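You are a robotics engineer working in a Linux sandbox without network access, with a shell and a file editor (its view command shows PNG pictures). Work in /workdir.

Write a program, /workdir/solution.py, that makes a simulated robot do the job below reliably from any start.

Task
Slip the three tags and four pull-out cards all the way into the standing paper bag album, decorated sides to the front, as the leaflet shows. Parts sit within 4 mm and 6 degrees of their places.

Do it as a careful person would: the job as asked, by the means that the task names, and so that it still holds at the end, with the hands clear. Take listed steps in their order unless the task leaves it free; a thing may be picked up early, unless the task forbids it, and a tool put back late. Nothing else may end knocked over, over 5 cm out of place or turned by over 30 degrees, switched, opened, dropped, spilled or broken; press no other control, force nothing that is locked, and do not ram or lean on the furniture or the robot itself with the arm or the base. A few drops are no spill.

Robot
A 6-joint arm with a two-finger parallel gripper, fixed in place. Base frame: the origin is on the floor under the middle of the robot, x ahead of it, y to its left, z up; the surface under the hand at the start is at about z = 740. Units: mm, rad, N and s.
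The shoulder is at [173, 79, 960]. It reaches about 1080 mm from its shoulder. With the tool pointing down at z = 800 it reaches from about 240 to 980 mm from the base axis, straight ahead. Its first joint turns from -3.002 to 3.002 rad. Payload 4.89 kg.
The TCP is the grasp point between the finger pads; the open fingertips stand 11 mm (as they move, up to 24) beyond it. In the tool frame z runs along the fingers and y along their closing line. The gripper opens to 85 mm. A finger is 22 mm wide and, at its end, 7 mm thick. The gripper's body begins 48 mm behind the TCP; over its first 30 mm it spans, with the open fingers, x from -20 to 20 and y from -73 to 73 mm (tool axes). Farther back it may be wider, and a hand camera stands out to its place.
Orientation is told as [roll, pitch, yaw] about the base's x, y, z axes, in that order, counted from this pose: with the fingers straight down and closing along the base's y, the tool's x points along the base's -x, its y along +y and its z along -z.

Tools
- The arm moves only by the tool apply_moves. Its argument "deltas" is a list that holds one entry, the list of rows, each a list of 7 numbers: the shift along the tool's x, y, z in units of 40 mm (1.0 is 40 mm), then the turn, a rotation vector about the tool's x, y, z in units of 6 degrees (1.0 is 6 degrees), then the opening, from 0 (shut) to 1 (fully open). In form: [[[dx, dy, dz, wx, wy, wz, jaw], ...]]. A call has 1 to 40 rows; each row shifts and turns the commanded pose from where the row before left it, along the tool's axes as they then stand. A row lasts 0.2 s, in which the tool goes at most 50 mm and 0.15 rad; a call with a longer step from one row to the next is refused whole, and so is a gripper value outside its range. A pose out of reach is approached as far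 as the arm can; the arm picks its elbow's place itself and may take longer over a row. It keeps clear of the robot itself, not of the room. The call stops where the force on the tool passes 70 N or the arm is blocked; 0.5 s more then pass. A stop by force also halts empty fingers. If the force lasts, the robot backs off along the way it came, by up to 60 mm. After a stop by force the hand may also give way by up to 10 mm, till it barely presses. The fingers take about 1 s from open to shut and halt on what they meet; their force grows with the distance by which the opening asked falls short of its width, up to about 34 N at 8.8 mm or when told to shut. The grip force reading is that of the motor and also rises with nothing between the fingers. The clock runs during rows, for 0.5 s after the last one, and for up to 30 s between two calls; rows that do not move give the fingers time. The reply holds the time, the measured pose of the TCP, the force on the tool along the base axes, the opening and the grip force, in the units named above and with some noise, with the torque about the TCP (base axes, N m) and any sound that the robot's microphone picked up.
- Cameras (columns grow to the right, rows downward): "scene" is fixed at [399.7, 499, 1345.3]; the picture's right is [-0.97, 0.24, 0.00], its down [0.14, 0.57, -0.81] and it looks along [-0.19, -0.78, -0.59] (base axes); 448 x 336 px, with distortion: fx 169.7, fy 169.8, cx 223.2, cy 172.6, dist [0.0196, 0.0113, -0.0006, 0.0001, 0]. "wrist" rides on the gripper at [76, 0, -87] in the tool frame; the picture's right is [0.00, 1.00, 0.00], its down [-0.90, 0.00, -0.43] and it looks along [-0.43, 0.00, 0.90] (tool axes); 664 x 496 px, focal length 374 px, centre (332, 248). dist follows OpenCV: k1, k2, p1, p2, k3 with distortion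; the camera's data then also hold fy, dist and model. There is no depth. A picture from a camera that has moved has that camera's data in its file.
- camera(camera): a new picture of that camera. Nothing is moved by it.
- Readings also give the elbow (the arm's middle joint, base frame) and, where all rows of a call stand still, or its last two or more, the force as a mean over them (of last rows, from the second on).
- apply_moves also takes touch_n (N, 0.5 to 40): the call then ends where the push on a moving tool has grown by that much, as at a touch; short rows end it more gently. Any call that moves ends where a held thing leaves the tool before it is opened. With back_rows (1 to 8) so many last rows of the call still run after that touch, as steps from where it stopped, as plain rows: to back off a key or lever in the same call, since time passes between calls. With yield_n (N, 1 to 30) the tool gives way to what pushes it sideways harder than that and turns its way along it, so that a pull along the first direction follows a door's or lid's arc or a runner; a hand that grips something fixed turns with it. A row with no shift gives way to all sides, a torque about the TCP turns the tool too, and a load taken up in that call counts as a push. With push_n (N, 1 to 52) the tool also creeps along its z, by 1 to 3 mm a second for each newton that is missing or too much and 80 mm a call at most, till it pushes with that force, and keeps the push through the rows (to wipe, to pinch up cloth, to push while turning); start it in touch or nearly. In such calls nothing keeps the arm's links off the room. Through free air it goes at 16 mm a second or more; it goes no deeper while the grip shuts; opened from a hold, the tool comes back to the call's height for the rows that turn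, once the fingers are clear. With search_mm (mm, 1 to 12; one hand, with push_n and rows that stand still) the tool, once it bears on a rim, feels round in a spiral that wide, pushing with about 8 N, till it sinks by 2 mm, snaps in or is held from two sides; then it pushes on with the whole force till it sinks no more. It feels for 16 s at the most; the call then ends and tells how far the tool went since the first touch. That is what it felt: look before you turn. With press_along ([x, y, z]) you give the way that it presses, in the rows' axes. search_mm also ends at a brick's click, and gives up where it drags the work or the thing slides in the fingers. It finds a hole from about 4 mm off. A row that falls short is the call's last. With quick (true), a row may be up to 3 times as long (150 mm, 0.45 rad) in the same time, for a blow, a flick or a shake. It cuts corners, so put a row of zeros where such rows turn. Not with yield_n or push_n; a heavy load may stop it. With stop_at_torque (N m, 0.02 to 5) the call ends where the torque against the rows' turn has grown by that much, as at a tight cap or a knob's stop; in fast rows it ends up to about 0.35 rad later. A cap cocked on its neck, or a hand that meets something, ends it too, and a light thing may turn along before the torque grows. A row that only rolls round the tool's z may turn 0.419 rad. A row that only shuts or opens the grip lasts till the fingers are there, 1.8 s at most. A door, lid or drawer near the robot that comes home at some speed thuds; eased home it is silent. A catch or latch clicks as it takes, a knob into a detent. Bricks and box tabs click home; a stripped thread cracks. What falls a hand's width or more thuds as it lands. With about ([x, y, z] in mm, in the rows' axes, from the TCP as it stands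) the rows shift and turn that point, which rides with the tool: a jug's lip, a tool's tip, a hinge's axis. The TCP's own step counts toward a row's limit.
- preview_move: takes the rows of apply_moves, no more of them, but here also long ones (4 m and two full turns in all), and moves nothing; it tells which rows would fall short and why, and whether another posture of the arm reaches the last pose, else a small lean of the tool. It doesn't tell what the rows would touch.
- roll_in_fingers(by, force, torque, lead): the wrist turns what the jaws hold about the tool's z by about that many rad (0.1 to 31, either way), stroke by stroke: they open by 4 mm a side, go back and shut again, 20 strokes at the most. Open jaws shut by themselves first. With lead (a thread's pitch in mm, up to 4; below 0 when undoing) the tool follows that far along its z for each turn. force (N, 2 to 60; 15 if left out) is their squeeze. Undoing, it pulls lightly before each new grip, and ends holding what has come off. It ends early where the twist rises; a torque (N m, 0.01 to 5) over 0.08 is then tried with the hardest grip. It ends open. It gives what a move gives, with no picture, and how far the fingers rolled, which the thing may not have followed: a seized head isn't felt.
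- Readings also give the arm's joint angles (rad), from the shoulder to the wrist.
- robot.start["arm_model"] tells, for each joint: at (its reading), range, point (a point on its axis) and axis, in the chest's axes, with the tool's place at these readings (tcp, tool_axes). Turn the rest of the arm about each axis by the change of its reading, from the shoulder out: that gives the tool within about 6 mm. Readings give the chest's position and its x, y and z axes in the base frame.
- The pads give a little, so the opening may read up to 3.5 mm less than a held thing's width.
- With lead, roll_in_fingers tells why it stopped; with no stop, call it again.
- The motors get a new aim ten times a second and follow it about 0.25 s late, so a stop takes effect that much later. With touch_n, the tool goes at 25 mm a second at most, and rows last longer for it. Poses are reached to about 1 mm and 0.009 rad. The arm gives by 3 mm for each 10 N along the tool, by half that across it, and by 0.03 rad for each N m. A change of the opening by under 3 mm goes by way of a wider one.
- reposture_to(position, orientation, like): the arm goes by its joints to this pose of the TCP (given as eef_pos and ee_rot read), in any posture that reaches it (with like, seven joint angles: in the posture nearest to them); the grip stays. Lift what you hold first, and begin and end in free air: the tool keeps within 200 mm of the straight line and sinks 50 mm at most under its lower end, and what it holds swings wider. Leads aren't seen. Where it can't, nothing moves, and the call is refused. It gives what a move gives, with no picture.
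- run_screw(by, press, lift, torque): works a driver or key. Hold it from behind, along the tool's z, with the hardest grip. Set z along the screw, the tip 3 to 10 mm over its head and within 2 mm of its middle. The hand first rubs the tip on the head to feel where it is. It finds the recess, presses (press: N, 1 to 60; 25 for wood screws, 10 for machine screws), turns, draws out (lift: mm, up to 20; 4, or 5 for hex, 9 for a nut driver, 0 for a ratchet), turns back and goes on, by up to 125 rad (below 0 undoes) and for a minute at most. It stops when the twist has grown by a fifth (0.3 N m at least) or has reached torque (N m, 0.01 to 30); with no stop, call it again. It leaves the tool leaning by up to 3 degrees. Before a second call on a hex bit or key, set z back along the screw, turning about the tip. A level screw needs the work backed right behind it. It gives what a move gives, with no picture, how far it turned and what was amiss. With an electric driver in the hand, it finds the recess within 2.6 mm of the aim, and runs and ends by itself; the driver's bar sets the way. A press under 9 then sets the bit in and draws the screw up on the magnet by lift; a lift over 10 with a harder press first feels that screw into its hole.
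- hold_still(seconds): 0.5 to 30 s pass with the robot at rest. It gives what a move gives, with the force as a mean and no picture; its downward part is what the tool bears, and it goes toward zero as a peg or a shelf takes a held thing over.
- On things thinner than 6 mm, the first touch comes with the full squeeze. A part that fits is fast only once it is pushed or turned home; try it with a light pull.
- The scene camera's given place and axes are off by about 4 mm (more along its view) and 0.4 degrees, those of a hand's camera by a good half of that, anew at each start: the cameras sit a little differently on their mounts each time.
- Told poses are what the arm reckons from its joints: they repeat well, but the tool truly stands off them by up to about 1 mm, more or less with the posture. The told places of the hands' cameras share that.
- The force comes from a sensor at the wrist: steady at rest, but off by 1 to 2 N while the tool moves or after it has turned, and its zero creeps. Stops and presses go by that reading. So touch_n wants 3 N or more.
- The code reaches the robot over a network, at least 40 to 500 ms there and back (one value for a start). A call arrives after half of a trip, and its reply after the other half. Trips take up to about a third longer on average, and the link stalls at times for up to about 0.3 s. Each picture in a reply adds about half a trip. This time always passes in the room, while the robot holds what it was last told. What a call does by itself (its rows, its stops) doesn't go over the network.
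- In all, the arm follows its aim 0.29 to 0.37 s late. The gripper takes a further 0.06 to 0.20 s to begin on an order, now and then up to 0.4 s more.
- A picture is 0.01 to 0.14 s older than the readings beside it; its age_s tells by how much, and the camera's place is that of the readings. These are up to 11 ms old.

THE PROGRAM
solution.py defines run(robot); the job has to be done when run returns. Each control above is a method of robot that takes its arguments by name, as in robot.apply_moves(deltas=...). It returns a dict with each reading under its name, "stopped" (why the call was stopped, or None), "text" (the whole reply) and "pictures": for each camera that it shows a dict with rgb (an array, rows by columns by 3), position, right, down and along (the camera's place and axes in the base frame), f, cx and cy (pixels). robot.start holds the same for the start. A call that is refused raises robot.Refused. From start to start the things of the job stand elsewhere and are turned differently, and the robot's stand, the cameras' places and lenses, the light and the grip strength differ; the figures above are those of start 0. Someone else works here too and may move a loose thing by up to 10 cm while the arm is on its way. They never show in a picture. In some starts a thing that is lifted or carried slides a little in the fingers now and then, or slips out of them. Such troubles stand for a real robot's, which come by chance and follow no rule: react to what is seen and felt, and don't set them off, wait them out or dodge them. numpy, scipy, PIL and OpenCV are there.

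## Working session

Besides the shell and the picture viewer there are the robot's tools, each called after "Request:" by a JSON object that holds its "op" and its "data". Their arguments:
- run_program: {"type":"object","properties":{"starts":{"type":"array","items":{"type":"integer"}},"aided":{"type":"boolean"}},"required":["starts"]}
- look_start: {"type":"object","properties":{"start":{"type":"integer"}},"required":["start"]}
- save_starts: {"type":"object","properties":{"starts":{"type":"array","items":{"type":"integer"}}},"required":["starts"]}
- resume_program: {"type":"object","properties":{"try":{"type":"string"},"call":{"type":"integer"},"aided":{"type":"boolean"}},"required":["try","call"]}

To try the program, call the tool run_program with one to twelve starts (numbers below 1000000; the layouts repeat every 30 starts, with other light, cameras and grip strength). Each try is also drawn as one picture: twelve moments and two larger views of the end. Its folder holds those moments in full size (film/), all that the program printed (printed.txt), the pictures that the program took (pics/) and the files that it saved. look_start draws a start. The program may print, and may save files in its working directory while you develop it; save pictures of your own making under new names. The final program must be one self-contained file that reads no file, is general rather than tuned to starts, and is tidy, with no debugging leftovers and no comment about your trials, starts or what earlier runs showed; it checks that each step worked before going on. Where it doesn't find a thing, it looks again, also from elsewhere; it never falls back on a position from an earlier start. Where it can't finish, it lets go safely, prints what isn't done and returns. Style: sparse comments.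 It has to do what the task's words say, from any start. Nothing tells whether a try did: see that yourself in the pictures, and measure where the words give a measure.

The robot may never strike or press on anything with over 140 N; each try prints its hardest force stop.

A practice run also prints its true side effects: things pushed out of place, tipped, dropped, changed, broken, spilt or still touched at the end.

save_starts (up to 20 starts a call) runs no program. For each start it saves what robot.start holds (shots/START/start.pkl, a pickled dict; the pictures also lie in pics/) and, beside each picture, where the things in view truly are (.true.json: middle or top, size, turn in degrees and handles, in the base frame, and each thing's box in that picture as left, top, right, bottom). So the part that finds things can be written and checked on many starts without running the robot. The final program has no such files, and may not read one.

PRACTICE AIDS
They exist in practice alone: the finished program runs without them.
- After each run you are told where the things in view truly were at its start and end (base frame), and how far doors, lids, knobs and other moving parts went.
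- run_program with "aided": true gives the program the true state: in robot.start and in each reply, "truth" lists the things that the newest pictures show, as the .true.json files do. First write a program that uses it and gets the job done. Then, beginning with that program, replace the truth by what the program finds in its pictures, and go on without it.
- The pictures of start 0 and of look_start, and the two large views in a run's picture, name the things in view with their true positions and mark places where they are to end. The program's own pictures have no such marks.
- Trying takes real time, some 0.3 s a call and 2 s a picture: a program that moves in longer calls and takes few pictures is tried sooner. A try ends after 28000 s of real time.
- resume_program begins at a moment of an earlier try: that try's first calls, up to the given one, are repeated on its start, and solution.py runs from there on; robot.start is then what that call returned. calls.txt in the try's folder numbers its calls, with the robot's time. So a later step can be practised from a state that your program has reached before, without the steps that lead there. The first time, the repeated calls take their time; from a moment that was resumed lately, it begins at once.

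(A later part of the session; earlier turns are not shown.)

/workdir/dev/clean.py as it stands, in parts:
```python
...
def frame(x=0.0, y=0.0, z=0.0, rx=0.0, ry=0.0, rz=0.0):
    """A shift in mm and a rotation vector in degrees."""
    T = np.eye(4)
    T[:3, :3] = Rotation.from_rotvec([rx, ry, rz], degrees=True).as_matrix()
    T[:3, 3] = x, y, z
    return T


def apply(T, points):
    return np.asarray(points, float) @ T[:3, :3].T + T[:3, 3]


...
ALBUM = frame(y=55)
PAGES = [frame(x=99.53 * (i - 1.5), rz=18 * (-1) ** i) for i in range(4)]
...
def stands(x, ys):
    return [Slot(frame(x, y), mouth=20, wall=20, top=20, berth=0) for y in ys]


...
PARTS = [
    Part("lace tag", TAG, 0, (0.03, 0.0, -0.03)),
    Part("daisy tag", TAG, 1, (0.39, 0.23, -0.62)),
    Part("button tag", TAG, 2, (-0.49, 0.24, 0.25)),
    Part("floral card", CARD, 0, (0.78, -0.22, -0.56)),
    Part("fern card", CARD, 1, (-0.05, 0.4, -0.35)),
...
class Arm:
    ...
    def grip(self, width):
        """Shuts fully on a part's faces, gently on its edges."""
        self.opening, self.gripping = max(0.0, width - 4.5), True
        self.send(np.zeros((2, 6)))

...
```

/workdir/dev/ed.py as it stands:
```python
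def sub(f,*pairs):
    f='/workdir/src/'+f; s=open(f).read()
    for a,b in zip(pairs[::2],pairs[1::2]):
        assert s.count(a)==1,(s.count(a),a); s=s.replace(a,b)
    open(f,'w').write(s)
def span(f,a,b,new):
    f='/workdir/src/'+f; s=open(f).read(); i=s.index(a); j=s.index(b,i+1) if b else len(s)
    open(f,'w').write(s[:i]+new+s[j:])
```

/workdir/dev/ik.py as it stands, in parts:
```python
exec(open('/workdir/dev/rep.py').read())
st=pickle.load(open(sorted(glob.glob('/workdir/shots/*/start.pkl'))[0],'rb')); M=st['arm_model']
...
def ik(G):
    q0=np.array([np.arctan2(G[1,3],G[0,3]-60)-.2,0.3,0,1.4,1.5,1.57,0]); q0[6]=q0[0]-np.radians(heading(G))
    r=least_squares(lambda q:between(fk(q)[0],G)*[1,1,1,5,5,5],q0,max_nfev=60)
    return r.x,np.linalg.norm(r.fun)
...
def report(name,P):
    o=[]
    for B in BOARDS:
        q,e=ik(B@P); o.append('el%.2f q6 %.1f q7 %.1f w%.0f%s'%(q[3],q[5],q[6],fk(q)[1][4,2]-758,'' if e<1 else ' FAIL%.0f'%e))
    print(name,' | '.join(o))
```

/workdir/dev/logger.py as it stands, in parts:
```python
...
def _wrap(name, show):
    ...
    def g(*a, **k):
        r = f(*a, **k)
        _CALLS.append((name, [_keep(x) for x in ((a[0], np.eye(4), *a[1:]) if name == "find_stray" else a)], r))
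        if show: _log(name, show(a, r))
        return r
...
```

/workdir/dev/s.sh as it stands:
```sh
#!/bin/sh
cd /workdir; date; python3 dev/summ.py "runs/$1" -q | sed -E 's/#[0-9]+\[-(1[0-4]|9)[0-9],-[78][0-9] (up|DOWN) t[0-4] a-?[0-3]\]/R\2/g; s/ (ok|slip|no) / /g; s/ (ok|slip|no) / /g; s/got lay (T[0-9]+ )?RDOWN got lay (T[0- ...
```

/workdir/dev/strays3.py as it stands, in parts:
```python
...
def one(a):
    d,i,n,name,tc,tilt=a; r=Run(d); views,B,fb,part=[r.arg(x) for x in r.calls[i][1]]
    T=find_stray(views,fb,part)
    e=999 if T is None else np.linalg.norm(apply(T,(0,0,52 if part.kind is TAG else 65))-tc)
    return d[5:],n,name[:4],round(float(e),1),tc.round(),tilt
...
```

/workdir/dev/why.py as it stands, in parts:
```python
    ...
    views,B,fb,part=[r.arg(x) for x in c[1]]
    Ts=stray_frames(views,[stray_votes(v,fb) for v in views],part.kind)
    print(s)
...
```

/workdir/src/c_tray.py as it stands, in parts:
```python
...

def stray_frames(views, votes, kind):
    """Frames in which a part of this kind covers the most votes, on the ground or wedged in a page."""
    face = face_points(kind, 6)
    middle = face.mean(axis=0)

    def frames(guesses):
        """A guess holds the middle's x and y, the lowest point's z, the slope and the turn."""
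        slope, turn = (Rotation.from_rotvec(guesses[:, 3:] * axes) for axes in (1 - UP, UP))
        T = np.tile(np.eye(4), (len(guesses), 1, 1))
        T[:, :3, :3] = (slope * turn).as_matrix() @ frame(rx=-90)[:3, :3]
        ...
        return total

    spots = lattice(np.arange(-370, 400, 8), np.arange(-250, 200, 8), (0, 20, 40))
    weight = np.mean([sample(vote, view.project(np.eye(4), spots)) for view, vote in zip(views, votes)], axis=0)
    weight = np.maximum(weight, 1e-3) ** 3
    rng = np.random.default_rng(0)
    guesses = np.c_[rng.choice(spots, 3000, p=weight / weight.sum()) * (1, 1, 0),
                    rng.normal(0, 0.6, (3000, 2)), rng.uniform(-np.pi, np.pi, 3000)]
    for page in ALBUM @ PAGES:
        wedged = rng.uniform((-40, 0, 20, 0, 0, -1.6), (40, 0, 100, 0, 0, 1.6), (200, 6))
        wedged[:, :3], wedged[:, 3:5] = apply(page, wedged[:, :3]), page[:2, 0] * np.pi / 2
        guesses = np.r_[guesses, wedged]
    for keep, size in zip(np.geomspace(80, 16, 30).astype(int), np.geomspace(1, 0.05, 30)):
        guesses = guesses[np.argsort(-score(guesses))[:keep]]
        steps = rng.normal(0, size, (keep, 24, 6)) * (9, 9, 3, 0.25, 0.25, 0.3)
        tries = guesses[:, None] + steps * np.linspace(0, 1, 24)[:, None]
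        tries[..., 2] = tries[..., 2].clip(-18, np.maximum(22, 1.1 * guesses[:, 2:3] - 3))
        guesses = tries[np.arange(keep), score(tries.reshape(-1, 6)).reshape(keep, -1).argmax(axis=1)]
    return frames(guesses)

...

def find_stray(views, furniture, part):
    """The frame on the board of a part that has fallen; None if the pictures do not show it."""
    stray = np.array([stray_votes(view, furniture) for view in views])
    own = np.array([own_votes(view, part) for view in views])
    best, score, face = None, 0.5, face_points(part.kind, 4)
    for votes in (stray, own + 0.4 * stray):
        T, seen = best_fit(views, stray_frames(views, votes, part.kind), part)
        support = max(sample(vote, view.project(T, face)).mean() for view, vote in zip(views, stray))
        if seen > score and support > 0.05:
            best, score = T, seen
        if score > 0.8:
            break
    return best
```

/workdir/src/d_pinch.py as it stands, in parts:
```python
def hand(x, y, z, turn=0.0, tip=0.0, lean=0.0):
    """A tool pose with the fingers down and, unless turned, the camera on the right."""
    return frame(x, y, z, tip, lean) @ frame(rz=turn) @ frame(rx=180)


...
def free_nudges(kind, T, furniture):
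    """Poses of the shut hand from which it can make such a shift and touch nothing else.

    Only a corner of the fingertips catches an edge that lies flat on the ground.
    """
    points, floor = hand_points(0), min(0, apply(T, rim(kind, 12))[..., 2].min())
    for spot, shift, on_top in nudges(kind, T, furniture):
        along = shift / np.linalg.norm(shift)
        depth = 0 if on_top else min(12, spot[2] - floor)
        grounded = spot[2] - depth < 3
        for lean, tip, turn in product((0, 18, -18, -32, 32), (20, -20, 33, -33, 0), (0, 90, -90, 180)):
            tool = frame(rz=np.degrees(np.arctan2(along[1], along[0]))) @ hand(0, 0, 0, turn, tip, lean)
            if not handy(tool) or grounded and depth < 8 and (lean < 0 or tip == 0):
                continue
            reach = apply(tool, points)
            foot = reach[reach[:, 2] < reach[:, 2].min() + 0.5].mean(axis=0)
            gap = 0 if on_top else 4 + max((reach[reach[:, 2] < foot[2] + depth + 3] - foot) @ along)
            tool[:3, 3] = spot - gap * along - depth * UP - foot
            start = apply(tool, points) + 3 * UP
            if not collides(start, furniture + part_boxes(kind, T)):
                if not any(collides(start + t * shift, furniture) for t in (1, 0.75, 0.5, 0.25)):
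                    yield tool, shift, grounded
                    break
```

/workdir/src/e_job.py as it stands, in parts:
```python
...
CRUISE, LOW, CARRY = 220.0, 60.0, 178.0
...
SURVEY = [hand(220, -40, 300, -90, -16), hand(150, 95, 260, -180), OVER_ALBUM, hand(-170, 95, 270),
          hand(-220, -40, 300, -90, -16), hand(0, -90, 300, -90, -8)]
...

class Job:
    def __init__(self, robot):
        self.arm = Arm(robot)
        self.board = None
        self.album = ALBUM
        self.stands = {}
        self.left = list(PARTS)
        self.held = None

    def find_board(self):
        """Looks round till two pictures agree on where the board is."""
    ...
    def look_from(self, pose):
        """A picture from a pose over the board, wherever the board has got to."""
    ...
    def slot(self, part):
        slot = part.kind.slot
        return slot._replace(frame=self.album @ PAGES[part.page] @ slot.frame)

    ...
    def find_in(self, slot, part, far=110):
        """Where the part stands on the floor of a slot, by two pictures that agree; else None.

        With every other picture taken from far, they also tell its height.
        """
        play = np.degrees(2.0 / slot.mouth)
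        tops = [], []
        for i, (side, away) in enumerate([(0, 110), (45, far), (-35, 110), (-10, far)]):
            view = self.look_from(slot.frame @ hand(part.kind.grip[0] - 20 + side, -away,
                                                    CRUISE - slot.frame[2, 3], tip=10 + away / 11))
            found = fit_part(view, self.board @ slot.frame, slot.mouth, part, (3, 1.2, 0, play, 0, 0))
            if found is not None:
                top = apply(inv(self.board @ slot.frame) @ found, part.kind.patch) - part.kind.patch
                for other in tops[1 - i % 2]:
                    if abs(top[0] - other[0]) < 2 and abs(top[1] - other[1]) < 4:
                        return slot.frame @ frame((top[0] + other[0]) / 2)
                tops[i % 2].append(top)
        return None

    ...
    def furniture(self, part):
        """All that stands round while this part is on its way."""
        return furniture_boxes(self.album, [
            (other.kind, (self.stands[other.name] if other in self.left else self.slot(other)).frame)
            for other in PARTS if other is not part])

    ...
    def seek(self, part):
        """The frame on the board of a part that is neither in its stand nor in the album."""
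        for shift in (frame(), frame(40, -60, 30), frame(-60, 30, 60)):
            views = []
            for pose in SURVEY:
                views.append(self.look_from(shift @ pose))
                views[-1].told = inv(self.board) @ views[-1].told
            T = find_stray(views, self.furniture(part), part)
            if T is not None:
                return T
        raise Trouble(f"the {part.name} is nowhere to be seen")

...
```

```bash
cd /workdir && dev/s.sh '030_*'
```

```text
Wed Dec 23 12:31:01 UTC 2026
runs/030_start18 
runs/030_start45 
  lace: SLIP144 #29[211,-147 DOWN t1 a-79] FLIPGOT e0 
runs/030_start50 
  dais: no #40[-71,-156 DOWN t1 a-90] FLIPGOT e0 
  dott: SLIP276 #120[-3,12 up t72 a90] got SLIP304 #139[154,-139 DOWN t2 a-25] FLIPGOT e-1 ok 
runs/030_start51 
runs/030_start52 
  fern: no LOST#73 #79[-280,-106 DOWN t87 a-157] got lay SLIP186 LOST#86 #92[-318,-101 up t88 a2] T132 MISS #98[-302,-129 up t88 a166] MISS #105[-284,-110 up t88 a169] LAYGOT SLIP305 #131[-72,-72 up t1 a62] LAYGOT e0 ok 
  dott: no #177[-277,88 DOWN t1 a-88] NUDGETRUE #184[-277,88 DOWN t1 a-88] NUDGETRUE #191[-299,54 DOWN t2 a-81] got lay RDOWN got lay SLIP147 RDOWN LAYGOT e-1 ok 
runs/030_start53 
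runs/030_start54 
  flor: h(5,-0.8,-36) T152 
runs/030_start55 
runs/030_start56 
runs/030_start57 
  fern: SLIP268 #73[-82,-19 up t9 a63] T33 NUDGETRUE #80[-63,-32 up t1 a53] LAYGOT e1 ok 
  dott: h(1,-0.0,-0) T223 h(6,-0.0,-1) 
  stri: SLIP168 #140[-35,3 up t63 a89] got e0 ok ok
runs/030_start58 
  fern: SLIP286 #73[-70,5 up t60 a93] got e-0 ok 
runs/030_start59 
  fern: h(2,-0.6,-21) T244 h(2,-0.2,-21) 
```

```bash
cd /workdir && python3 dev/case.py 030_52:73 030_52:79 030_52:92 030_52:177; grep -E ' #(177|178|92|93|98|99) ' runs/030_start52/log.txt | grep -E 'move|>>' | cut -c1-170
```

```text
030_52:73 fern card [-282. -108.   73.] {'yaw': -90.0, 'tilt': 92, 'foot_top_z': [758.0, 905.0]} None
030_52:79 fern card [-282. -108.   73.] {'yaw': -90.0, 'tilt': 92, 'foot_top_z': [758.0, 905.0]} [-282. -107.  103.]
030_52:92 fern card [-282. -106.   73.] {'yaw': -90.0, 'tilt': 90, 'foot_top_z': [758.0, 905.0]} [-306. -101.   50.]
030_52:177 dotted card [-278.   74.   20.] {'yaw': -88.0, 'tilt': 180, 'foot_top_z': [778.0, 780.0]} [-277.   75.   22.]
 539.7 #92 move 14 {} [633.1, 195.6, 1044.5] F [-0.3, 0.2, -0.1] T [-0.05, -0.04, -0.01] open 12.8 [] 
 539.7 #92 >> pinch_up
 547.3 #92 move 33 {'touch_n': 5} [634.3, 195.8, 890.2] F [-0.1, 0.1, 1.0] T [-0.02, -0.02, 0.0] open 12.8 ['stopped in row 33: the force on the tool changed by as much a
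 549.6 #92 move 7 {} [634.0, 195.7, 977.9] F [0.3, 0.1, -0.1] T [0.0, 0.04, -0.03] open 12.8 [] 
 553.6 #92 move 15 {} [689.7, -341.8, 1058.4] F [1.4, -0.6, -2.1] T [0.13, 0.33, 0.0] open 85.3 [] 
 558.4 #93 move 15 {} [825.7, -270.1, 1018.8] F [4.1, -0.9, -2.9] T [0.21, 0.67, 0.07] open 85.3 [] 
 601.6 #98 move 9 {} [571.5, 176.7, 1043.6] F [2.5, -1.0, -1.3] T [0.15, 0.27, 0.01] open 42.4 [] 
 601.6 #98 >> pinch_up
 609.5 #98 move 35 {'touch_n': 5} [572.9, 176.2, 873.6] F [0.4, 0.2, 0.4] T [0.0, 0.06, -0.02] open 42.4 [] 
 614.4 #99 move 16 {'touch_n': 3} [586.5, 174.0, 873.1] F [-0.3, -0.3, 0.2] T [0.03, -0.02, 0.03] open 42.4 [] 
 616.1 #99 move 2 {} [586.4, 174.0, 873.2] F [-0.4, 0.0, -0.1] T [-0.01, -0.06, 0.01] open 26.5 [] 
 617.9 #99 move 2 {} [586.4, 174.0, 873.2] F [-0.3, -0.4, -0.3] T [0.04, -0.05, 0.03] open 34.4 [] 
 620.5 #99 move 8 {} [586.7, 173.8, 977.1] F [0.2, -0.3, -0.3] T [0.03, -0.01, 0.0] open 34.4 [] 
 624.5 #99 move 15 {} [689.0, -342.3, 1058.5] F [-1.1, 0.4, -1.0] T [-0.05, -0.06, -0.01] open 85.3 [] 
1073.3 #177 >> nudge dotted card
1087.7 #177 move 12 {} [742.3, 263.9, 978.4] F [1.8, 0.2, -1.5] T [0.06, 0.38, 0.13] open 0.0 [] 
1095.9 #177 move 36 {'touch_n': 5} [742.9, 262.6, 805.2] F [-0.2, -0.3, 0.5] T [0.01, -0.05, -0.03] open 0.0 [] 
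1100.7 #178 move 16 {'touch_n': 3} [743.8, 263.3, 792.4] F [-0.2, -0.1, 0.3] T [0.0, -0.04, -0.02] open 0.0 [] 
1104.9 #178 move 16 {'touch_n': 12} [760.3, 222.9, 792.4] F [-0.4, -0.1, -0.5] T [0.02, 0.0, -0.03] open 0.0 [] 
1108.7 #178 move 14 {} [760.6, 223.0, 977.3] F [-0.1, -0.2, -0.5] T [0.05, 0.03, -0.04] open 0.0 [] 
1112.9 #178 move 16 {} [692.7, -341.9, 1057.9] F [0.1, -0.5, -0.6] T [0.09, 0.02, -0.01] open 85.3 [] 
```

View /tmp/o.png

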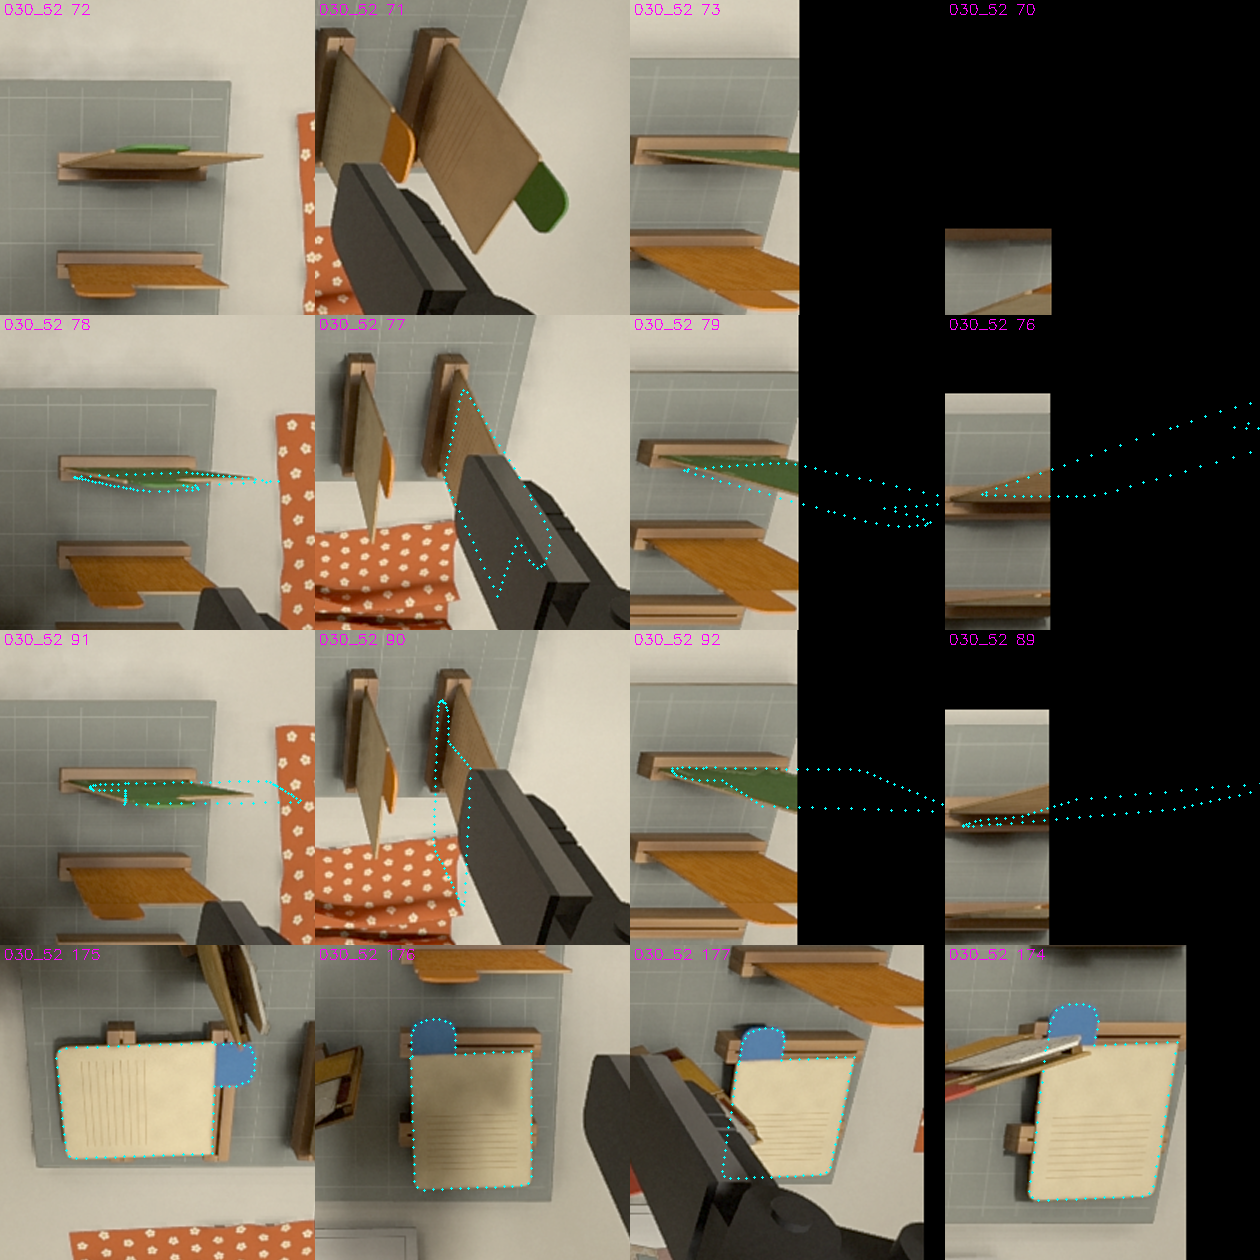

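```bash
cd /workdir && cat > /tmp/e.py <<'EOF'
exec(open('/workdir/dev/ed.py').read())
sub('d_pinch.py','''            reach = apply(tool, points)
            foot = reach[reach[:, 2] < reach[:, 2].min() + 0.5].mean(axis=0)
            gap = 0 if on_top else 4 + max((reach[reach[:, 2] < foot[2] + depth + 3] - foot) @ along)
''','''            tips = apply(tool, points[points[:, 2] > 7])
            foot = tips[tips[:, 2] < tips[:, 2].min() + 0.5].mean(axis=0)
            gap = 0 if on_top else 4 + max((tips[tips[:, 2] < foot[2] + depth + 3] - foot) @ along)
''')
sub('c_tray.py','''    for page in ALBUM @ PAGES:
        wedged = rng.uniform((-40, 0, 20, 0, 0, -1.6), (40, 0, 100, 0, 0, 1.6), (200, 6))
        wedged[:, :3], wedged[:, 3:5] = apply(page, wedged[:, :3]), page[:2, 0] * np.pi / 2
''','''    for slot in slots:
        wedged = rng.uniform((-40, 0, 0, 0, 0, -1.6), (40, 0, slot.wall, 0, 0, 1.6), (500, 6))
        wedged[:, :3], wedged[:, 3:5] = apply(slot.frame, wedged[:, :3]), slot.frame[:2, 0] * np.pi / 2
''','def stray_frames(views, votes, kind):','def stray_frames(views, votes, kind, slots):','or wedged in a page.','or askew in a slot.',
'def find_stray(views, furniture, part):','def find_stray(views, furniture, part, slots):','votes, part.kind), part)','votes, part.kind, slots), part)')
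span('e_job.py','''        for shift in (frame(), frame(40''','''            if T is not None:
                return T''','''        slots = self.slot(part), self.stands[part.name]
        for shift in (frame(), frame(40, -60, 30), frame(-60, 30, 60)):
            views = []
            for pose in SURVEY + [before(slot, -20, 170) for slot in slots]:
                views.append(self.look_from(shift @ pose))
                views[-1].told = inv(self.board) @ views[-1].told
            T = find_stray(views, self.furniture(part), part, slots)
''')
sub('e_job.py','''            view = self.look_from(slot.frame @ hand(part.kind.grip[0] - 20 + side, -away,
                                                    CRUISE - slot.frame[2, 3], tip=10 + away / 11))
''','''            view = self.look_from(before(slot, part.kind.grip[0] - 20 + side, away))
''','''

class Job:''','''

def before(slot, x, away):
    """A pose from which to look at the front of what stands in a slot."""
    return slot.frame @ hand(x, -away, CRUISE - slot.frame[2, 3], tip=10 + away / 11)


class Job:''')
EOF
python3 /tmp/e.py
python3 - <<'EOF'
import re
s=open('/workdir/dev/logger.py').read().replace("(a[0], np.eye(4), *a[1:])","(a[0], np.eye(4), *a[1:3])"); open('/workdir/dev/logger.py','w').write(s)
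s=open('/workdir/dev/rep.py').read()+'''
STANDS={'lace':0,'butt':1,'dais':2,'fern':0,'stri':1,'flor':2,'dott':3}
def slots_of(part): return part.kind.slot._replace(frame=ALBUM@PAGES[part.page]@part.kind.slot.frame), part.kind.stands[STANDS[part.name[:4]]]
'''; open('/workdir/dev/rep.py','w').write(s)
for f in ('strays3','strays4','why'):
    s=open(f'/workdir/dev/{f}.py').read().replace('find_stray(views,fb,part)','find_stray(views,fb,part,slots_of(part))').replace('votes, part.kind)','votes, part.kind, slots_of(part))').replace('in views],part.kind)','in views],part.kind,slots_of(part))'); open(f'/workdir/dev/{f}.py','w').write(s)
EOF
dev/build.sh; cat dev/ik.py | head -30; cat dev/summ.py | head -60
```

```text
1344 dev/clean.py
exec(open('/workdir/dev/rep.py').read())
st=pickle.load(open(sorted(glob.glob('/workdir/shots/*/start.pkl'))[0],'rb')); M=st['arm_model']
def fk(q):
    T=np.eye(4); pts=[]
    for a,p,ax,qi in zip(M['at'],M['point'],M['axis'],q):
        pts.append(apply(T,p)); T=T@frame(*p)@frame(0,0,0,*np.degrees(qi-a)*np.array(ax))@inv(frame(*p))
    E=frame(*M['tcp']); E[:3,:3]=np.array(M['tool_axes']).T
    return frame(z=960)@T@E, np.array(pts)+(0,0,960)
def ik(G):
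    q0=np.array([np.arctan2(G[1,3],G[0,3]-60)-.2,0.3,0,1.4,1.5,1.57,0]); q0[6]=q0[0]-np.radians(heading(G))
    r=least_squares(lambda q:between(fk(q)[0],G)*[1,1,1,5,5,5],q0,max_nfev=60)
    return r.x,np.linalg.norm(r.fun)
BOARDS=[frame(x,y,758,rz=-90) for x in (630,730) for y in ((-170 if x==630 else -120),30)]
def report(name,P):
    o=[]
    for B in BOARDS:
        q,e=ik(B@P); o.append('el%.2f q6 %.1f q7 %.1f w%.0f%s'%(q[3],q[5],q[6],fk(q)[1][4,2]-758,'' if e<1 else ' FAIL%.0f'%e))
    print(name,' | '.join(o))
import sys,re,glob
V='-v' in sys.argv; Q='-q' in sys.argv
for d in sorted(sum([glob.glob(a) for a in sys.argv[1:]],[]),key=lambda s:(s.split('_start')[0],int(s.split('start')[-1]))):
    L=open(d+'/log.txt').read().split('\n'); out=[]; 
    num=lambda s:[float(x) for x in re.findall(r'-?\d+\.\d*',s.replace('float64',''))]
    for i,l in enumerate(L):
        if ' calibrate ' in l and 'None' in l: out.append('CALFAIL')
        if '>> place' in l: out.append('\n  '+l.split()[4][:4]+':')
        if 'fit_edges' in l and 'fit_part' not in L[i+1]:
            v=num(l)
            if V or v[7]<0.7: out.append('alb(%.1f,%.1f|%.2f)'%(v[1],v[2],v[7]))
        elif 'fit_edges' in l and V: v=num(l); out.append('p(%.1f,%.1f|%.2f%s)'%(v[1],v[2]-v[4]*1.85,v[7],' NONE' if 'None' in L[i+1] else ''))
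        if '<< find_in' in l and not V: out.append('no' if 'None' in l else 'ok')
        if 'find_corner None' in l: out.append('nocorner')
        if 'track_board None' in l and V: out.append('NOTRACK'+l.split()[1])
        if '>> find_board' in l and i>5: out.append('REFIND')
        if 'fit_held' in l: v=num(l); out.append('h(%.0f,%.1f,%.0f)'%tuple(v[1:4]))
        if 'FAKE' in l: v=num(l); out.append('FAKE(%.0f,%.0f)'%(v[1],v[3]))
        if 'DROP' in l: v=num(l); out.append('DROP(%.0f,%.0f,%.0f)'%tuple(v[1:4]))
        if 'find_stray' in l:
            v=num(l); out.append('LOST'+l.split()[1] if 'None' in l else '%s[%.0f,%.0f %s t%s a%s]'%(l.split()[1],v[1],v[2],'DOWN' if 'DOWN' in l else 'up',*re.findall(r"', (-?\d+)",l)))
        if '<< pinch_up' in l: out.append('got' if 'True' in l else 'MISS')
        if '>> lay_down' in l: out.append('lay')
        if '<< nudge' in l or '>> press' in l: out.append(''.join(l.split()[3:5]).upper())
        if 'fit_pinched' in l: v=num(l); out.append('e(%.1f,%.1f,%.1f|%.0f,%.0f,%.0f)'%tuple(v[1:7]) if V else 'e%.0f'%v[4])
        if 'stopped' in l:
            v=num(l.split('}')[1])
            if 'left the' in l or v[2]>758+30 or V: out.append(('SLIP' if 'left the' in l else 'T')+'%.0f'%(v[2]-758))
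        elif 'SLIPPED' in l: out.append('slip')
    lines=(d+' '+' '.join(out)).split('\n')
    if Q: lines=[l for l in lines if not re.fullmatch(r'\s*\w+: ok h\([^)]*\) ok\s*',l)]
    print('\n'.join(lines))
```

```bash
cd /workdir && cat > /tmp/w.py <<'EOF'
exec(open('/workdir/dev/ik.py').read())
for p in (PARTS[0],PARTS[4],PARTS[2]):
    for s in slots_of(p):
        for sh in (frame(),frame(40,-60,30)): report(p.name[:4],sh@before(s,-20,170))
print(M['range'])
EOF
python3 /tmp/w.py
```

```text
lace el2.36 q6 1.2 q7 -2.4 w410 | el2.34 q6 1.4 q7 -1.9 w398 | el2.15 q6 1.3 q7 -2.2 w403 | el2.11 q6 1.4 q7 -1.9 w397
lace el2.38 q6 1.2 q7 -2.7 w449 | el2.42 q6 1.4 q7 -2.0 w430 | el2.23 q6 1.3 q7 -2.3 w438 | el2.23 q6 1.4 q7 -2.0 w429
lace el2.09 q6 1.1 q7 -3.0 w431 | el2.46 q6 1.1 q7 -2.8 w426 | el2.07 q6 1.2 q7 -2.7 w420 | el2.32 q6 1.2 q7 -2.5 w413
lace el1.99 q6 1.1 q7 -3.1 w468 | el2.37 q6 1.1 q7 -3.1 w467 | el2.02 q6 1.1 q7 -2.9 w457 | el2.30 q6 1.2 q7 -2.7 w452
fern el2.34 q6 1.5 q7 -1.7 w396 | el2.24 q6 1.8 q7 -1.2 w399 | el2.09 q6 1.6 q7 -1.5 w396 | el2.00 q6 1.7 q7 -1.2 w399
fern el2.40 q6 1.4 q7 -1.8 w427 | el2.35 q6 1.7 q7 -1.3 w428 | el2.20 q6 1.6 q7 -1.6 w426 | el2.14 q6 1.7 q7 -1.3 w428
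fern el2.61 q6 1.6 q7 -1.6 w396 | el2.32 q6 1.8 q7 -0.9 w404 | el2.41 q6 1.6 q7 -1.4 w396 | el2.18 q6 1.8 q7 -1.1 w401
fern el2.58 q6 1.4 q7 -2.0 w429 | el2.39 q6 1.9 q7 -0.9 w434 | el2.49 q6 1.6 q7 -1.6 w426 | el2.29 q6 1.8 q7 -1.1 w430
butt el2.15 q6 1.1 q7 -2.8 w425 | el2.36 q6 1.2 q7 -2.4 w410 | el2.01 q6 1.2 q7 -2.6 w415 | el2.14 q6 1.3 q7 -2.3 w406
butt el2.13 q6 1.1 q7 -3.0 w463 | el2.38 q6 1.2 q7 -2.7 w449 | el2.04 q6 1.2 q7 -2.7 w451 | el2.20 q6 1.2 q7 -2.4 w441
butt el2.00 q6 1.1 q7 -2.8 w424 | el2.36 q6 1.2 q7 -2.6 w416 | el1.94 q6 1.2 q7 -2.6 w415 | el2.18 q6 1.2 q7 -2.4 w408
butt el1.93 q6 1.1 q7 -2.9 w460 | el2.32 q6 1.1 q7 -2.8 w455 | el1.92 q6 1.2 q7 -2.7 w450 | el2.19 q6 1.2 q7 -2.5 w444
[[-2.96706, 2.96706], [-1.65806, 1.95477], [0.0, 0.0], [0.03491, 2.86234], [-1.15192, 4.76475], [-2.96706, 2.96706], [-3.05433, 3.05433]]
```

Request:
{"op": "run_program", "data": {"starts": [52,60,61,62,63,64,65,66,67,68,69,70], "aided": true}}

```text
start 52: the program ran to its end; ended at 616 s after 288 calls; force stops 0; side effects: none; picture: runs/031_start52/film.png
truly, at the start (base frame, mm): floral pull-out middle [761.0, 155.0, 823.0], turned -90.0 degrees; fern pull-out middle [625.0, 155.0, 823.0], turned -90.0 degrees; dotted pull-out middle [829.0, 155.0, 823.0], turned -90.0 degrees; striped pull-out middle [693.0, 155.0, 823.0], turned -90.0 degrees; lace bookmark middle [633.0, -385.0, 810.0], turned -90.0 degrees; daisy bookmark middle [783.0, -385.0, 810.0], turned -90.0 degrees; button bookmark middle [709.0, -385.0, 810.0], turned -90.0 degrees
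truly, at the end (base frame, mm): floral pull-out middle [785.0, 28.0, 827.0], turned -72.0 degrees; fern pull-out middle [785.0, -72.0, 827.0], turned -108.0 degrees; dotted pull-out middle [786.0, -171.0, 827.0], turned -72.0 degrees; striped pull-out middle [786.0, -268.0, 827.0], turned -108.0 degrees; lace bookmark middle [772.0, 45.0, 842.0], turned -72.0 degrees; daisy bookmark middle [785.0, -49.0, 842.0], turned -108.0 degrees; button bookmark middle [772.0, -153.0, 842.0], turned -72.0 degrees; zigzag bag album middle [783.0, -120.0, 816.0], turned -90.0 degrees; pocket project board middle [730.0, -120.0, 759.0], turned -90.0 degrees
All tags and cards are in the album.

start 60: the program ran to its end; ended at 456 s after 226 calls; force stops 0; side effects: none; picture: runs/031_start60/film.png
truly, at the start (base frame, mm): floral pull-out middle [661.0, 205.0, 823.0], turned -90.0 degrees; fern pull-out middle [525.0, 205.0, 823.0], turned -90.0 degrees; dotted pull-out middle [729.0, 205.0, 823.0], turned -90.0 degrees; striped pull-out middle [593.0, 205.0, 823.0], turned -90.0 degrees; lace bookmark middle [533.0, -335.0, 810.0], turned -90.0 degrees; daisy bookmark middle [684.0, -335.0, 810.0], turned -90.0 degrees; button bookmark middle [609.0, -335.0, 810.0], turned -90.0 degrees; zigzag bag album middle [683.0, -70.0, 816.0], turned -90.0 degrees; pocket project board middle [630.0, -70.0, 759.0], turned -90.0 degrees
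truly, at the end (base frame, mm): floral pull-out middle [686.0, 79.0, 827.0], turned -72.0 degrees; fern pull-out middle [685.0, -21.0, 827.0], turned -108.0 degrees; dotted pull-out middle [685.0, -120.0, 827.0], turned -72.0 degrees; striped pull-out middle [685.0, -220.0, 827.0], turned -108.0 degrees; lace bookmark middle [673.0, 96.0, 842.0], turned -72.0 degrees; daisy bookmark middle [684.0, 1.0, 842.0], turned -108.0 degrees; button bookmark middle [673.0, -103.0, 842.0], turned -72.0 degrees; zigzag bag album middle [683.0, -69.0, 816.0], turned -90.0 degrees; pocket project board middle [630.0, -70.0, 759.0], turned -90.0 degrees
All tags and cards are in the album.

start 61: the program ran to its end; ended at 407 s after 219 calls; force stops 0; side effects: none; picture: runs/031_start61/film.png
truly, at the start (base frame, mm): floral pull-out middle [661.0, 205.0, 823.0], turned -90.0 degrees; fern pull-out middle [525.0, 205.0, 823.0], turned -90.0 degrees; dotted pull-out middle [729.0, 205.0, 823.0], turned -90.0 degrees; striped pull-out middle [593.0, 205.0, 823.0], turned -90.0 degrees; lace bookmark middle [533.0, -335.0, 810.0], turned -90.0 degrees; daisy bookmark middle [683.0, -335.0, 810.0], turned -90.0 degrees; button bookmark middle [609.0, -335.0, 810.0], turned -90.0 degrees; zigzag bag album middle [683.0, -70.0, 816.0], turned -90.0 degrees; pocket project board middle [630.0, -70.0, 759.0], turned -90.0 degrees; album pocket leaflet middle [910.0, -96.0, 873.0], turned -91.0 degrees
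truly, at the end (base frame, mm): floral pull-out middle [684.0, 80.0, 827.0], turned -72.0 degrees; fern pull-out middle [685.0, -19.0, 827.0], turned -108.0 degrees; dotted pull-out middle [686.0, -121.0, 827.0], turned -72.0 degrees; striped pull-out middle [685.0, -219.0, 827.0], turned -108.0 degrees; lace bookmark middle [672.0, 96.0, 842.0], turned -72.0 degrees; daisy bookmark middle [684.0, 0.0, 842.0], turned -107.0 degrees; button bookmark middle [673.0, -103.0, 842.0], turned -72.0 degrees; zigzag bag album middle [683.0, -70.0, 816.0], turned -90.0 degrees; pocket project board middle [630.0, -70.0, 759.0], turned -90.0 degrees
All tags and cards are in the album.

start 62: the program ran to its end; ended at 1546 s after 621 calls; force stops 0; side effects: none; picture: runs/031_start62/film.png
truly, at the start (base frame, mm): floral pull-out middle [711.0, 155.0, 823.0], turned -90.0 degrees; fern pull-out middle [575.0, 155.0, 823.0], turned -90.0 degrees; dotted pull-out middle [779.0, 155.0, 823.0], turned -90.0 degrees; striped pull-out middle [643.0, 155.0, 823.0], turned -90.0 degrees; lace bookmark middle [583.0, -385.0, 810.0], turned -90.0 degrees; daisy bookmark middle [733.0, -385.0, 810.0], turned -90.0 degrees; button bookmark middle [659.0, -385.0, 810.0], turned -90.0 degrees
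truly, at the end (base frame, mm): floral pull-out middle [735.0, 31.0, 827.0], turned -72.0 degrees; fern pull-out middle [735.0, -71.0, 827.0], turned -108.0 degrees; dotted pull-out middle [735.0, -171.0, 827.0], turned -72.0 degrees; striped pull-out middle [735.0, -268.0, 827.0], turned -108.0 degrees; lace bookmark middle [722.0, 46.0, 842.0], turned -72.0 degrees; daisy bookmark middle [735.0, -49.0, 842.0], turned -108.0 degrees; button bookmark middle [723.0, -153.0, 842.0], turned -72.0 degrees; zigzag bag album middle [733.0, -120.0, 816.0], turned -90.0 degrees; pocket project board middle [680.0, -120.0, 759.0], turned -90.0 degrees
All tags and cards are in the album.

start 63: the program ran to its end; ended at 400 s after 219 calls; force stops 0; side effects: none; picture: runs/031_start63/film.png
truly, at the start (base frame, mm): floral pull-out middle [661.0, 205.0, 823.0], turned -90.0 degrees; fern pull-out middle [525.0, 205.0, 823.0], turned -90.0 degrees; dotted pull-out middle [729.0, 205.0, 823.0], turned -90.0 degrees; striped pull-out middle [593.0, 205.0, 823.0], turned -90.0 degrees; lace bookmark middle [533.0, -335.0, 810.0], turned -90.0 degrees; daisy bookmark middle [684.0, -335.0, 810.0], turned -90.0 degrees; button bookmark middle [609.0, -335.0, 810.0], turned -90.0 degrees; zigzag bag album middle [683.0, -70.0, 816.0], turned -90.0 degrees; pocket project board middle [630.0, -70.0, 759.0], turned -90.0 degrees; album pocket leaflet middle [913.0, -101.0, 873.0], turned -89.0 degrees
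truly, at the end (base frame, mm): floral pull-out middle [686.0, 78.0, 827.0], turned -72.0 degrees; fern pull-out middle [685.0, -19.0, 827.0], turned -108.0 degrees; dotted pull-out middle [685.0, -119.0, 827.0], turned -72.0 degrees; striped pull-out middle [685.0, -220.0, 827.0], turned -108.0 degrees; lace bookmark middle [672.0, 94.0, 842.0], turned -72.0 degrees; daisy bookmark middle [685.0, 0.0, 842.0], turned -108.0 degrees; button bookmark middle [673.0, -102.0, 842.0], turned -72.0 degrees; zigzag bag album middle [683.0, -70.0, 816.0], turned -90.0 degrees; pocket project board middle [630.0, -70.0, 759.0], turned -90.0 degrees
All tags and cards are in the album.

start 64: the program ran to its end; ended at 417 s after 218 calls; force stops 0; side effects: none; picture: runs/031_start64/film.png
truly, at the start (base frame, mm): floral pull-out middle [761.0, 155.0, 823.0], turned -90.0 degrees; fern pull-out middle [625.0, 155.0, 823.0], turned -90.0 degrees; dotted pull-out middle [829.0, 155.0, 823.0], turned -90.0 degrees; striped pull-out middle [693.0, 155.0, 823.0], turned -90.0 degrees; lace bookmark middle [633.0, -385.0, 810.0], turned -90.0 degrees; daisy bookmark middle [784.0, -385.0, 810.0], turned -90.0 degrees; button bookmark middle [709.0, -385.0, 810.0], turned -90.0 degrees; zigzag bag album middle [783.0, -120.0, 816.0], turned -90.0 degrees; pocket project board middle [730.0, -120.0, 759.0], turned -90.0 degrees
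truly, at the end (base frame, mm): floral pull-out middle [785.0, 31.0, 827.0], turned -72.0 degrees; fern pull-out middle [786.0, -69.0, 827.0], turned -108.0 degrees; dotted pull-out middle [786.0, -168.0, 827.0], turned -72.0 degrees; striped pull-out middle [785.0, -268.0, 827.0], turned -108.0 degrees; lace bookmark middle [772.0, 45.0, 842.0], turned -72.0 degrees; daisy bookmark middle [784.0, -49.0, 842.0], turned -108.0 degrees; button bookmark middle [772.0, -154.0, 842.0], turned -72.0 degrees; zigzag bag album middle [783.0, -119.0, 816.0], turned -90.0 degrees; pocket project board middle [730.0, -120.0, 759.0], turned -90.0 degrees
All tags and cards are in the album.

start 65: the program ran to its end; ended at 683 s after 326 calls; force stops 0; side effects: none; picture: runs/031_start65/film.png
truly, at the start (base frame, mm): floral pull-out middle [661.0, 205.0, 823.0], turned -90.0 degrees; fern pull-out middle [525.0, 205.0, 823.0], turned -90.0 degrees; dotted pull-out middle [729.0, 205.0, 823.0], turned -90.0 degrees; striped pull-out middle [593.0, 205.0, 823.0], turned -90.0 degrees; lace bookmark middle [533.0, -335.0, 810.0], turned -90.0 degrees; daisy bookmark middle [684.0, -335.0, 810.0], turned -90.0 degrees; button bookmark middle [609.0, -335.0, 810.0], turned -90.0 degrees; zigzag bag album middle [683.0, -70.0, 816.0], turned -90.0 degrees; pocket project board middle [630.0, -70.0, 759.0], turned -90.0 degrees
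truly, at the end (base frame, mm): floral pull-out middle [686.0, 79.0, 827.0], turned -72.0 degrees; fern pull-out middle [685.0, -19.0, 827.0], turned -108.0 degrees; dotted pull-out middle [686.0, -119.0, 827.0], turned -72.0 degrees; striped pull-out middle [685.0, -217.0, 827.0], turned -108.0 degrees; lace bookmark middle [672.0, 96.0, 842.0], turned -72.0 degrees; daisy bookmark middle [684.0, 0.0, 842.0], turned -108.0 degrees; button bookmark middle [673.0, -103.0, 842.0], turned -73.0 degrees; zigzag bag album middle [683.0, -69.0, 816.0], turned -90.0 degrees; pocket project board middle [630.0, -70.0, 759.0], turned -90.0 degrees
All tags and cards are in the album.

start 66: the program ran to its end; ended at 404 s after 227 calls; force stops 0; side effects: none; picture: runs/031_start66/film.png
truly, at the start (base frame, mm): floral pull-out middle [661.0, 205.0, 823.0], turned -90.0 degrees; fern pull-out middle [525.0, 205.0, 823.0], turned -90.0 degrees; dotted pull-out middle [729.0, 205.0, 823.0], turned -90.0 degrees; striped pull-out middle [593.0, 205.0, 823.0], turned -90.0 degrees; lace bookmark middle [533.0, -335.0, 810.0], turned -90.0 degrees; daisy bookmark middle [684.0, -335.0, 810.0], turned -90.0 degrees; button bookmark middle [609.0, -335.0, 810.0], turned -90.0 degrees; zigzag bag album middle [683.0, -70.0, 816.0], turned -90.0 degrees; pocket project board middle [630.0, -70.0, 759.0], turned -90.0 degrees
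truly, at the end (base frame, mm): floral pull-out middle [686.0, 79.0, 827.0], turned -72.0 degrees; fern pull-out middle [684.0, -19.0, 827.0], turned -108.0 degrees; dotted pull-out middle [686.0, -120.0, 827.0], turned -72.0 degrees; striped pull-out middle [686.0, -218.0, 827.0], turned -108.0 degrees; lace bookmark middle [671.0, 96.0, 842.0], turned -72.0 degrees; daisy bookmark middle [685.0, 1.0, 842.0], turned -108.0 degrees; button bookmark middle [672.0, -103.0, 842.0], turned -72.0 degrees; zigzag bag album middle [683.0, -69.0, 816.0], turned -90.0 degrees; pocket project board middle [630.0, -70.0, 759.0], turned -90.0 degrees
All tags and cards are in the album.

start 67: the program ran to its end; ended at 402 s after 219 calls; force stops 0; side effects: none; picture: runs/031_start67/film.png
truly, at the start (base frame, mm): floral pull-out middle [711.0, 155.0, 823.0], turned -90.0 degrees; fern pull-out middle [575.0, 155.0, 823.0], turned -90.0 degrees; dotted pull-out middle [779.0, 155.0, 823.0], turned -90.0 degrees; striped pull-out middle [643.0, 155.0, 823.0], turned -90.0 degrees; lace bookmark middle [583.0, -385.0, 810.0], turned -90.0 degrees; daisy bookmark middle [734.0, -385.0, 810.0], turned -90.0 degrees; button bookmark middle [659.0, -385.0, 810.0], turned -90.0 degrees; zigzag bag album middle [733.0, -120.0, 816.0], turned -90.0 degrees; pocket project board middle [680.0, -120.0, 759.0], turned -90.0 degrees; cloth middle [674.0, 383.0, 746.0], its own corners [[536.0, 486.0, 743.0], [535.0, 278.0, 745.0], [825.0, 303.0, 741.0], [811.0, 442.0, 741.0]], 59% lying open
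truly, at the end (base frame, mm): floral pull-out middle [735.0, 30.0, 827.0], turned -72.0 degrees; fern pull-out middle [735.0, -70.0, 827.0], turned -108.0 degrees; dotted pull-out middle [735.0, -170.0, 827.0], turned -72.0 degrees; striped pull-out middle [735.0, -270.0, 827.0], turned -108.0 degrees; lace bookmark middle [722.0, 45.0, 842.0], turned -72.0 degrees; daisy bookmark middle [735.0, -49.0, 842.0], turned -108.0 degrees; button bookmark middle [723.0, -153.0, 842.0], turned -72.0 degrees; zigzag bag album middle [733.0, -120.0, 816.0], turned -90.0 degrees; pocket project board middle [680.0, -120.0, 759.0], turned -90.0 degrees
All tags and cards are in the album.

start 68: the program ran to its end; ended at 441 s after 256 calls; force stops 0; side effects: none; picture: runs/031_start68/film.png
truly, at the start (base frame, mm): floral pull-out middle [661.0, 155.0, 823.0], turned -90.0 degrees; fern pull-out middle [525.0, 155.0, 823.0], turned -90.0 degrees; dotted pull-out middle [729.0, 155.0, 823.0], turned -90.0 degrees; striped pull-out middle [593.0, 155.0, 823.0], turned -90.0 degrees; lace bookmark middle [533.0, -385.0, 810.0], turned -90.0 degrees; daisy bookmark middle [683.0, -385.0, 810.0], turned -90.0 degrees; button bookmark middle [609.0, -385.0, 810.0], turned -90.0 degrees; cloth middle [624.0, 383.0, 746.0], its own corners [[486.0, 485.0, 743.0], [485.0, 278.0, 745.0], [775.0, 303.0, 741.0], [762.0, 441.0, 741.0]], 59% lying open
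truly, at the end (base frame, mm): floral pull-out middle [685.0, 28.0, 827.0], turned -72.0 degrees; fern pull-out middle [686.0, -70.0, 827.0], turned -108.0 degrees; dotted pull-out middle [685.0, -169.0, 827.0], turned -72.0 degrees; striped pull-out middle [685.0, -271.0, 827.0], turned -108.0 degrees; lace bookmark middle [673.0, 44.0, 842.0], turned -72.0 degrees; daisy bookmark middle [686.0, -50.0, 842.0], turned -108.0 degrees; button bookmark middle [673.0, -154.0, 842.0], turned -72.0 degrees; zigzag bag album middle [683.0, -121.0, 816.0], turned -90.0 degrees; pocket project board middle [630.0, -120.0, 759.0], turned -90.0 degrees
All tags and cards are in the album.

start 69: the program ran to its end; ended at 397 s after 219 calls; force stops 0; side effects: none; picture: runs/031_start69/film.png
truly, at the start (base frame, mm): floral pull-out middle [661.0, 205.0, 823.0], turned -90.0 degrees; fern pull-out middle [525.0, 205.0, 823.0], turned -90.0 degrees; dotted pull-out middle [729.0, 205.0, 823.0], turned -90.0 degrees; striped pull-out middle [593.0, 205.0, 823.0], turned -90.0 degrees; lace bookmark middle [533.0, -335.0, 810.0], turned -90.0 degrees; daisy bookmark middle [683.0, -335.0, 810.0], turned -90.0 degrees; button bookmark middle [609.0, -335.0, 810.0], turned -90.0 degrees; zigzag bag album middle [683.0, -70.0, 816.0], turned -90.0 degrees; pocket project board middle [630.0, -70.0, 759.0], turned -90.0 degrees
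truly, at the end (base frame, mm): floral pull-out middle [685.0, 78.0, 827.0], turned -72.0 degrees; fern pull-out middle [685.0, -20.0, 827.0], turned -108.0 degrees; dotted pull-out middle [684.0, -120.0, 827.0], turned -72.0 degrees; striped pull-out middle [685.0, -221.0, 827.0], turned -108.0 degrees; lace bookmark middle [672.0, 95.0, 842.0], turned -72.0 degrees; daisy bookmark middle [684.0, 1.0, 842.0], turned -108.0 degrees; button bookmark middle [673.0, -104.0, 842.0], turned -73.0 degrees; zigzag bag album middle [683.0, -70.0, 816.0], turned -90.0 degrees; pocket project board middle [630.0, -70.0, 759.0], turned -90.0 degrees
All tags and cards are in the album.

start 70: the program ran to its end; ended at 955 s after 430 calls; force stops 0; side effects: none; picture: runs/031_start70/film.png
truly, at the start (base frame, mm): floral pull-out middle [661.0, 205.0, 823.0], turned -90.0 degrees; fern pull-out middle [525.0, 205.0, 823.0], turned -90.0 degrees; dotted pull-out middle [729.0, 205.0, 823.0], turned -90.0 degrees; striped pull-out middle [593.0, 205.0, 823.0], turned -90.0 degrees; lace bookmark middle [533.0, -335.0, 810.0], turned -90.0 degrees; daisy bookmark middle [684.0, -335.0, 810.0], turned -90.0 degrees; button bookmark middle [609.0, -335.0, 810.0], turned -90.0 degrees; zigzag bag album middle [683.0, -70.0, 816.0], turned -90.0 degrees; pocket project board middle [630.0, -70.0, 759.0], turned -90.0 degrees
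truly, at the end (base frame, mm): floral pull-out middle [686.0, 78.0, 827.0], turned -72.0 degrees; fern pull-out middle [686.0, -20.0, 827.0], turned -108.0 degrees; dotted pull-out middle [685.0, -119.0, 827.0], turned -72.0 degrees; striped pull-out middle [685.0, -218.0, 827.0], turned -108.0 degrees; lace bookmark middle [673.0, 94.0, 842.0], turned -72.0 degrees; daisy bookmark middle [685.0, 0.0, 842.0], turned -108.0 degrees; button bookmark middle [673.0, -103.0, 842.0], turned -72.0 degrees; zigzag bag album middle [683.0, -70.0, 816.0], turned -90.0 degrees; pocket project board middle [630.0, -70.0, 759.0], turned -90.0 degrees
All tags and cards are in the album.
```

```bash
cd /workdir && dev/s.sh '031_*'
```

```text
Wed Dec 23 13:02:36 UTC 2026
runs/031_start52 
  dott: SLIP281 #86[-1,14 up t74 a95] got e1 ok 
runs/031_start60 
  fern: h(-0,-0.0,0) T221 h(-0,-0.0,0) 
  dott: h(5,-1.5,-35) T149 
runs/031_start61 
runs/031_start62 
  flor: SLIP172 #65[-228,-20 DOWN t69 a-90] got lay SLIP286 #74[-216,-41 DOWN t79 a-141] FLIPGOT e1 ok 
  fern: h(2,0.0,-14) T236 h(7,-0.6,-17) 
  stri: SLIP172 #156[-133,-19 up t9 a90] T92 NUDGETRUE #164[-133,-19 up t9 a90] T96 NUDGETRUE #172[-133,-18 up t9 a90] NUDGETRUE #181[-117,-23 up t0 a92] NUDGETRUE #190[-115,-72 up t0 a95] LAYGOT SLIP157 #220[-86,-99 up t0 a13] LAYGOT e0 ok ok
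runs/031_start63 
runs/031_start64 
runs/031_start65 
  dais: SLIP141 #42[137,-81 DOWN t1 a-90] FLIPGOT e4 
runs/031_start66 
  stri: h(3,-0.1,-1) T223 h(3,0.4,-2) ok
runs/031_start67 
runs/031_start68 
  dais: ok h(-0,0.0,0) 
  flor: h(6,0.1,-1) T226 h(10,0.2,-8) 
  fern: h(6,-1.3,-34) T148 
  stri: h(-0,0.1,0) T222 h(3,0.1,-2) ok
runs/031_start69 
runs/031_start70 
  stri: SLIP171 #97[-135,-16 up t9 a90] T90 NUDGETRUE #105[-135,-16 up t9 a90] T31 NUDGETRUE #114[-121,-19 up t9 a88] NUDGETRUE #123[-87,-38 up t0 a69] got lay SLIP54 #132[-128,-71 up t0 a18] got lay SLIP53 #141[-131,-74 up t0 a9] LAYGOT e0 ok ok
```

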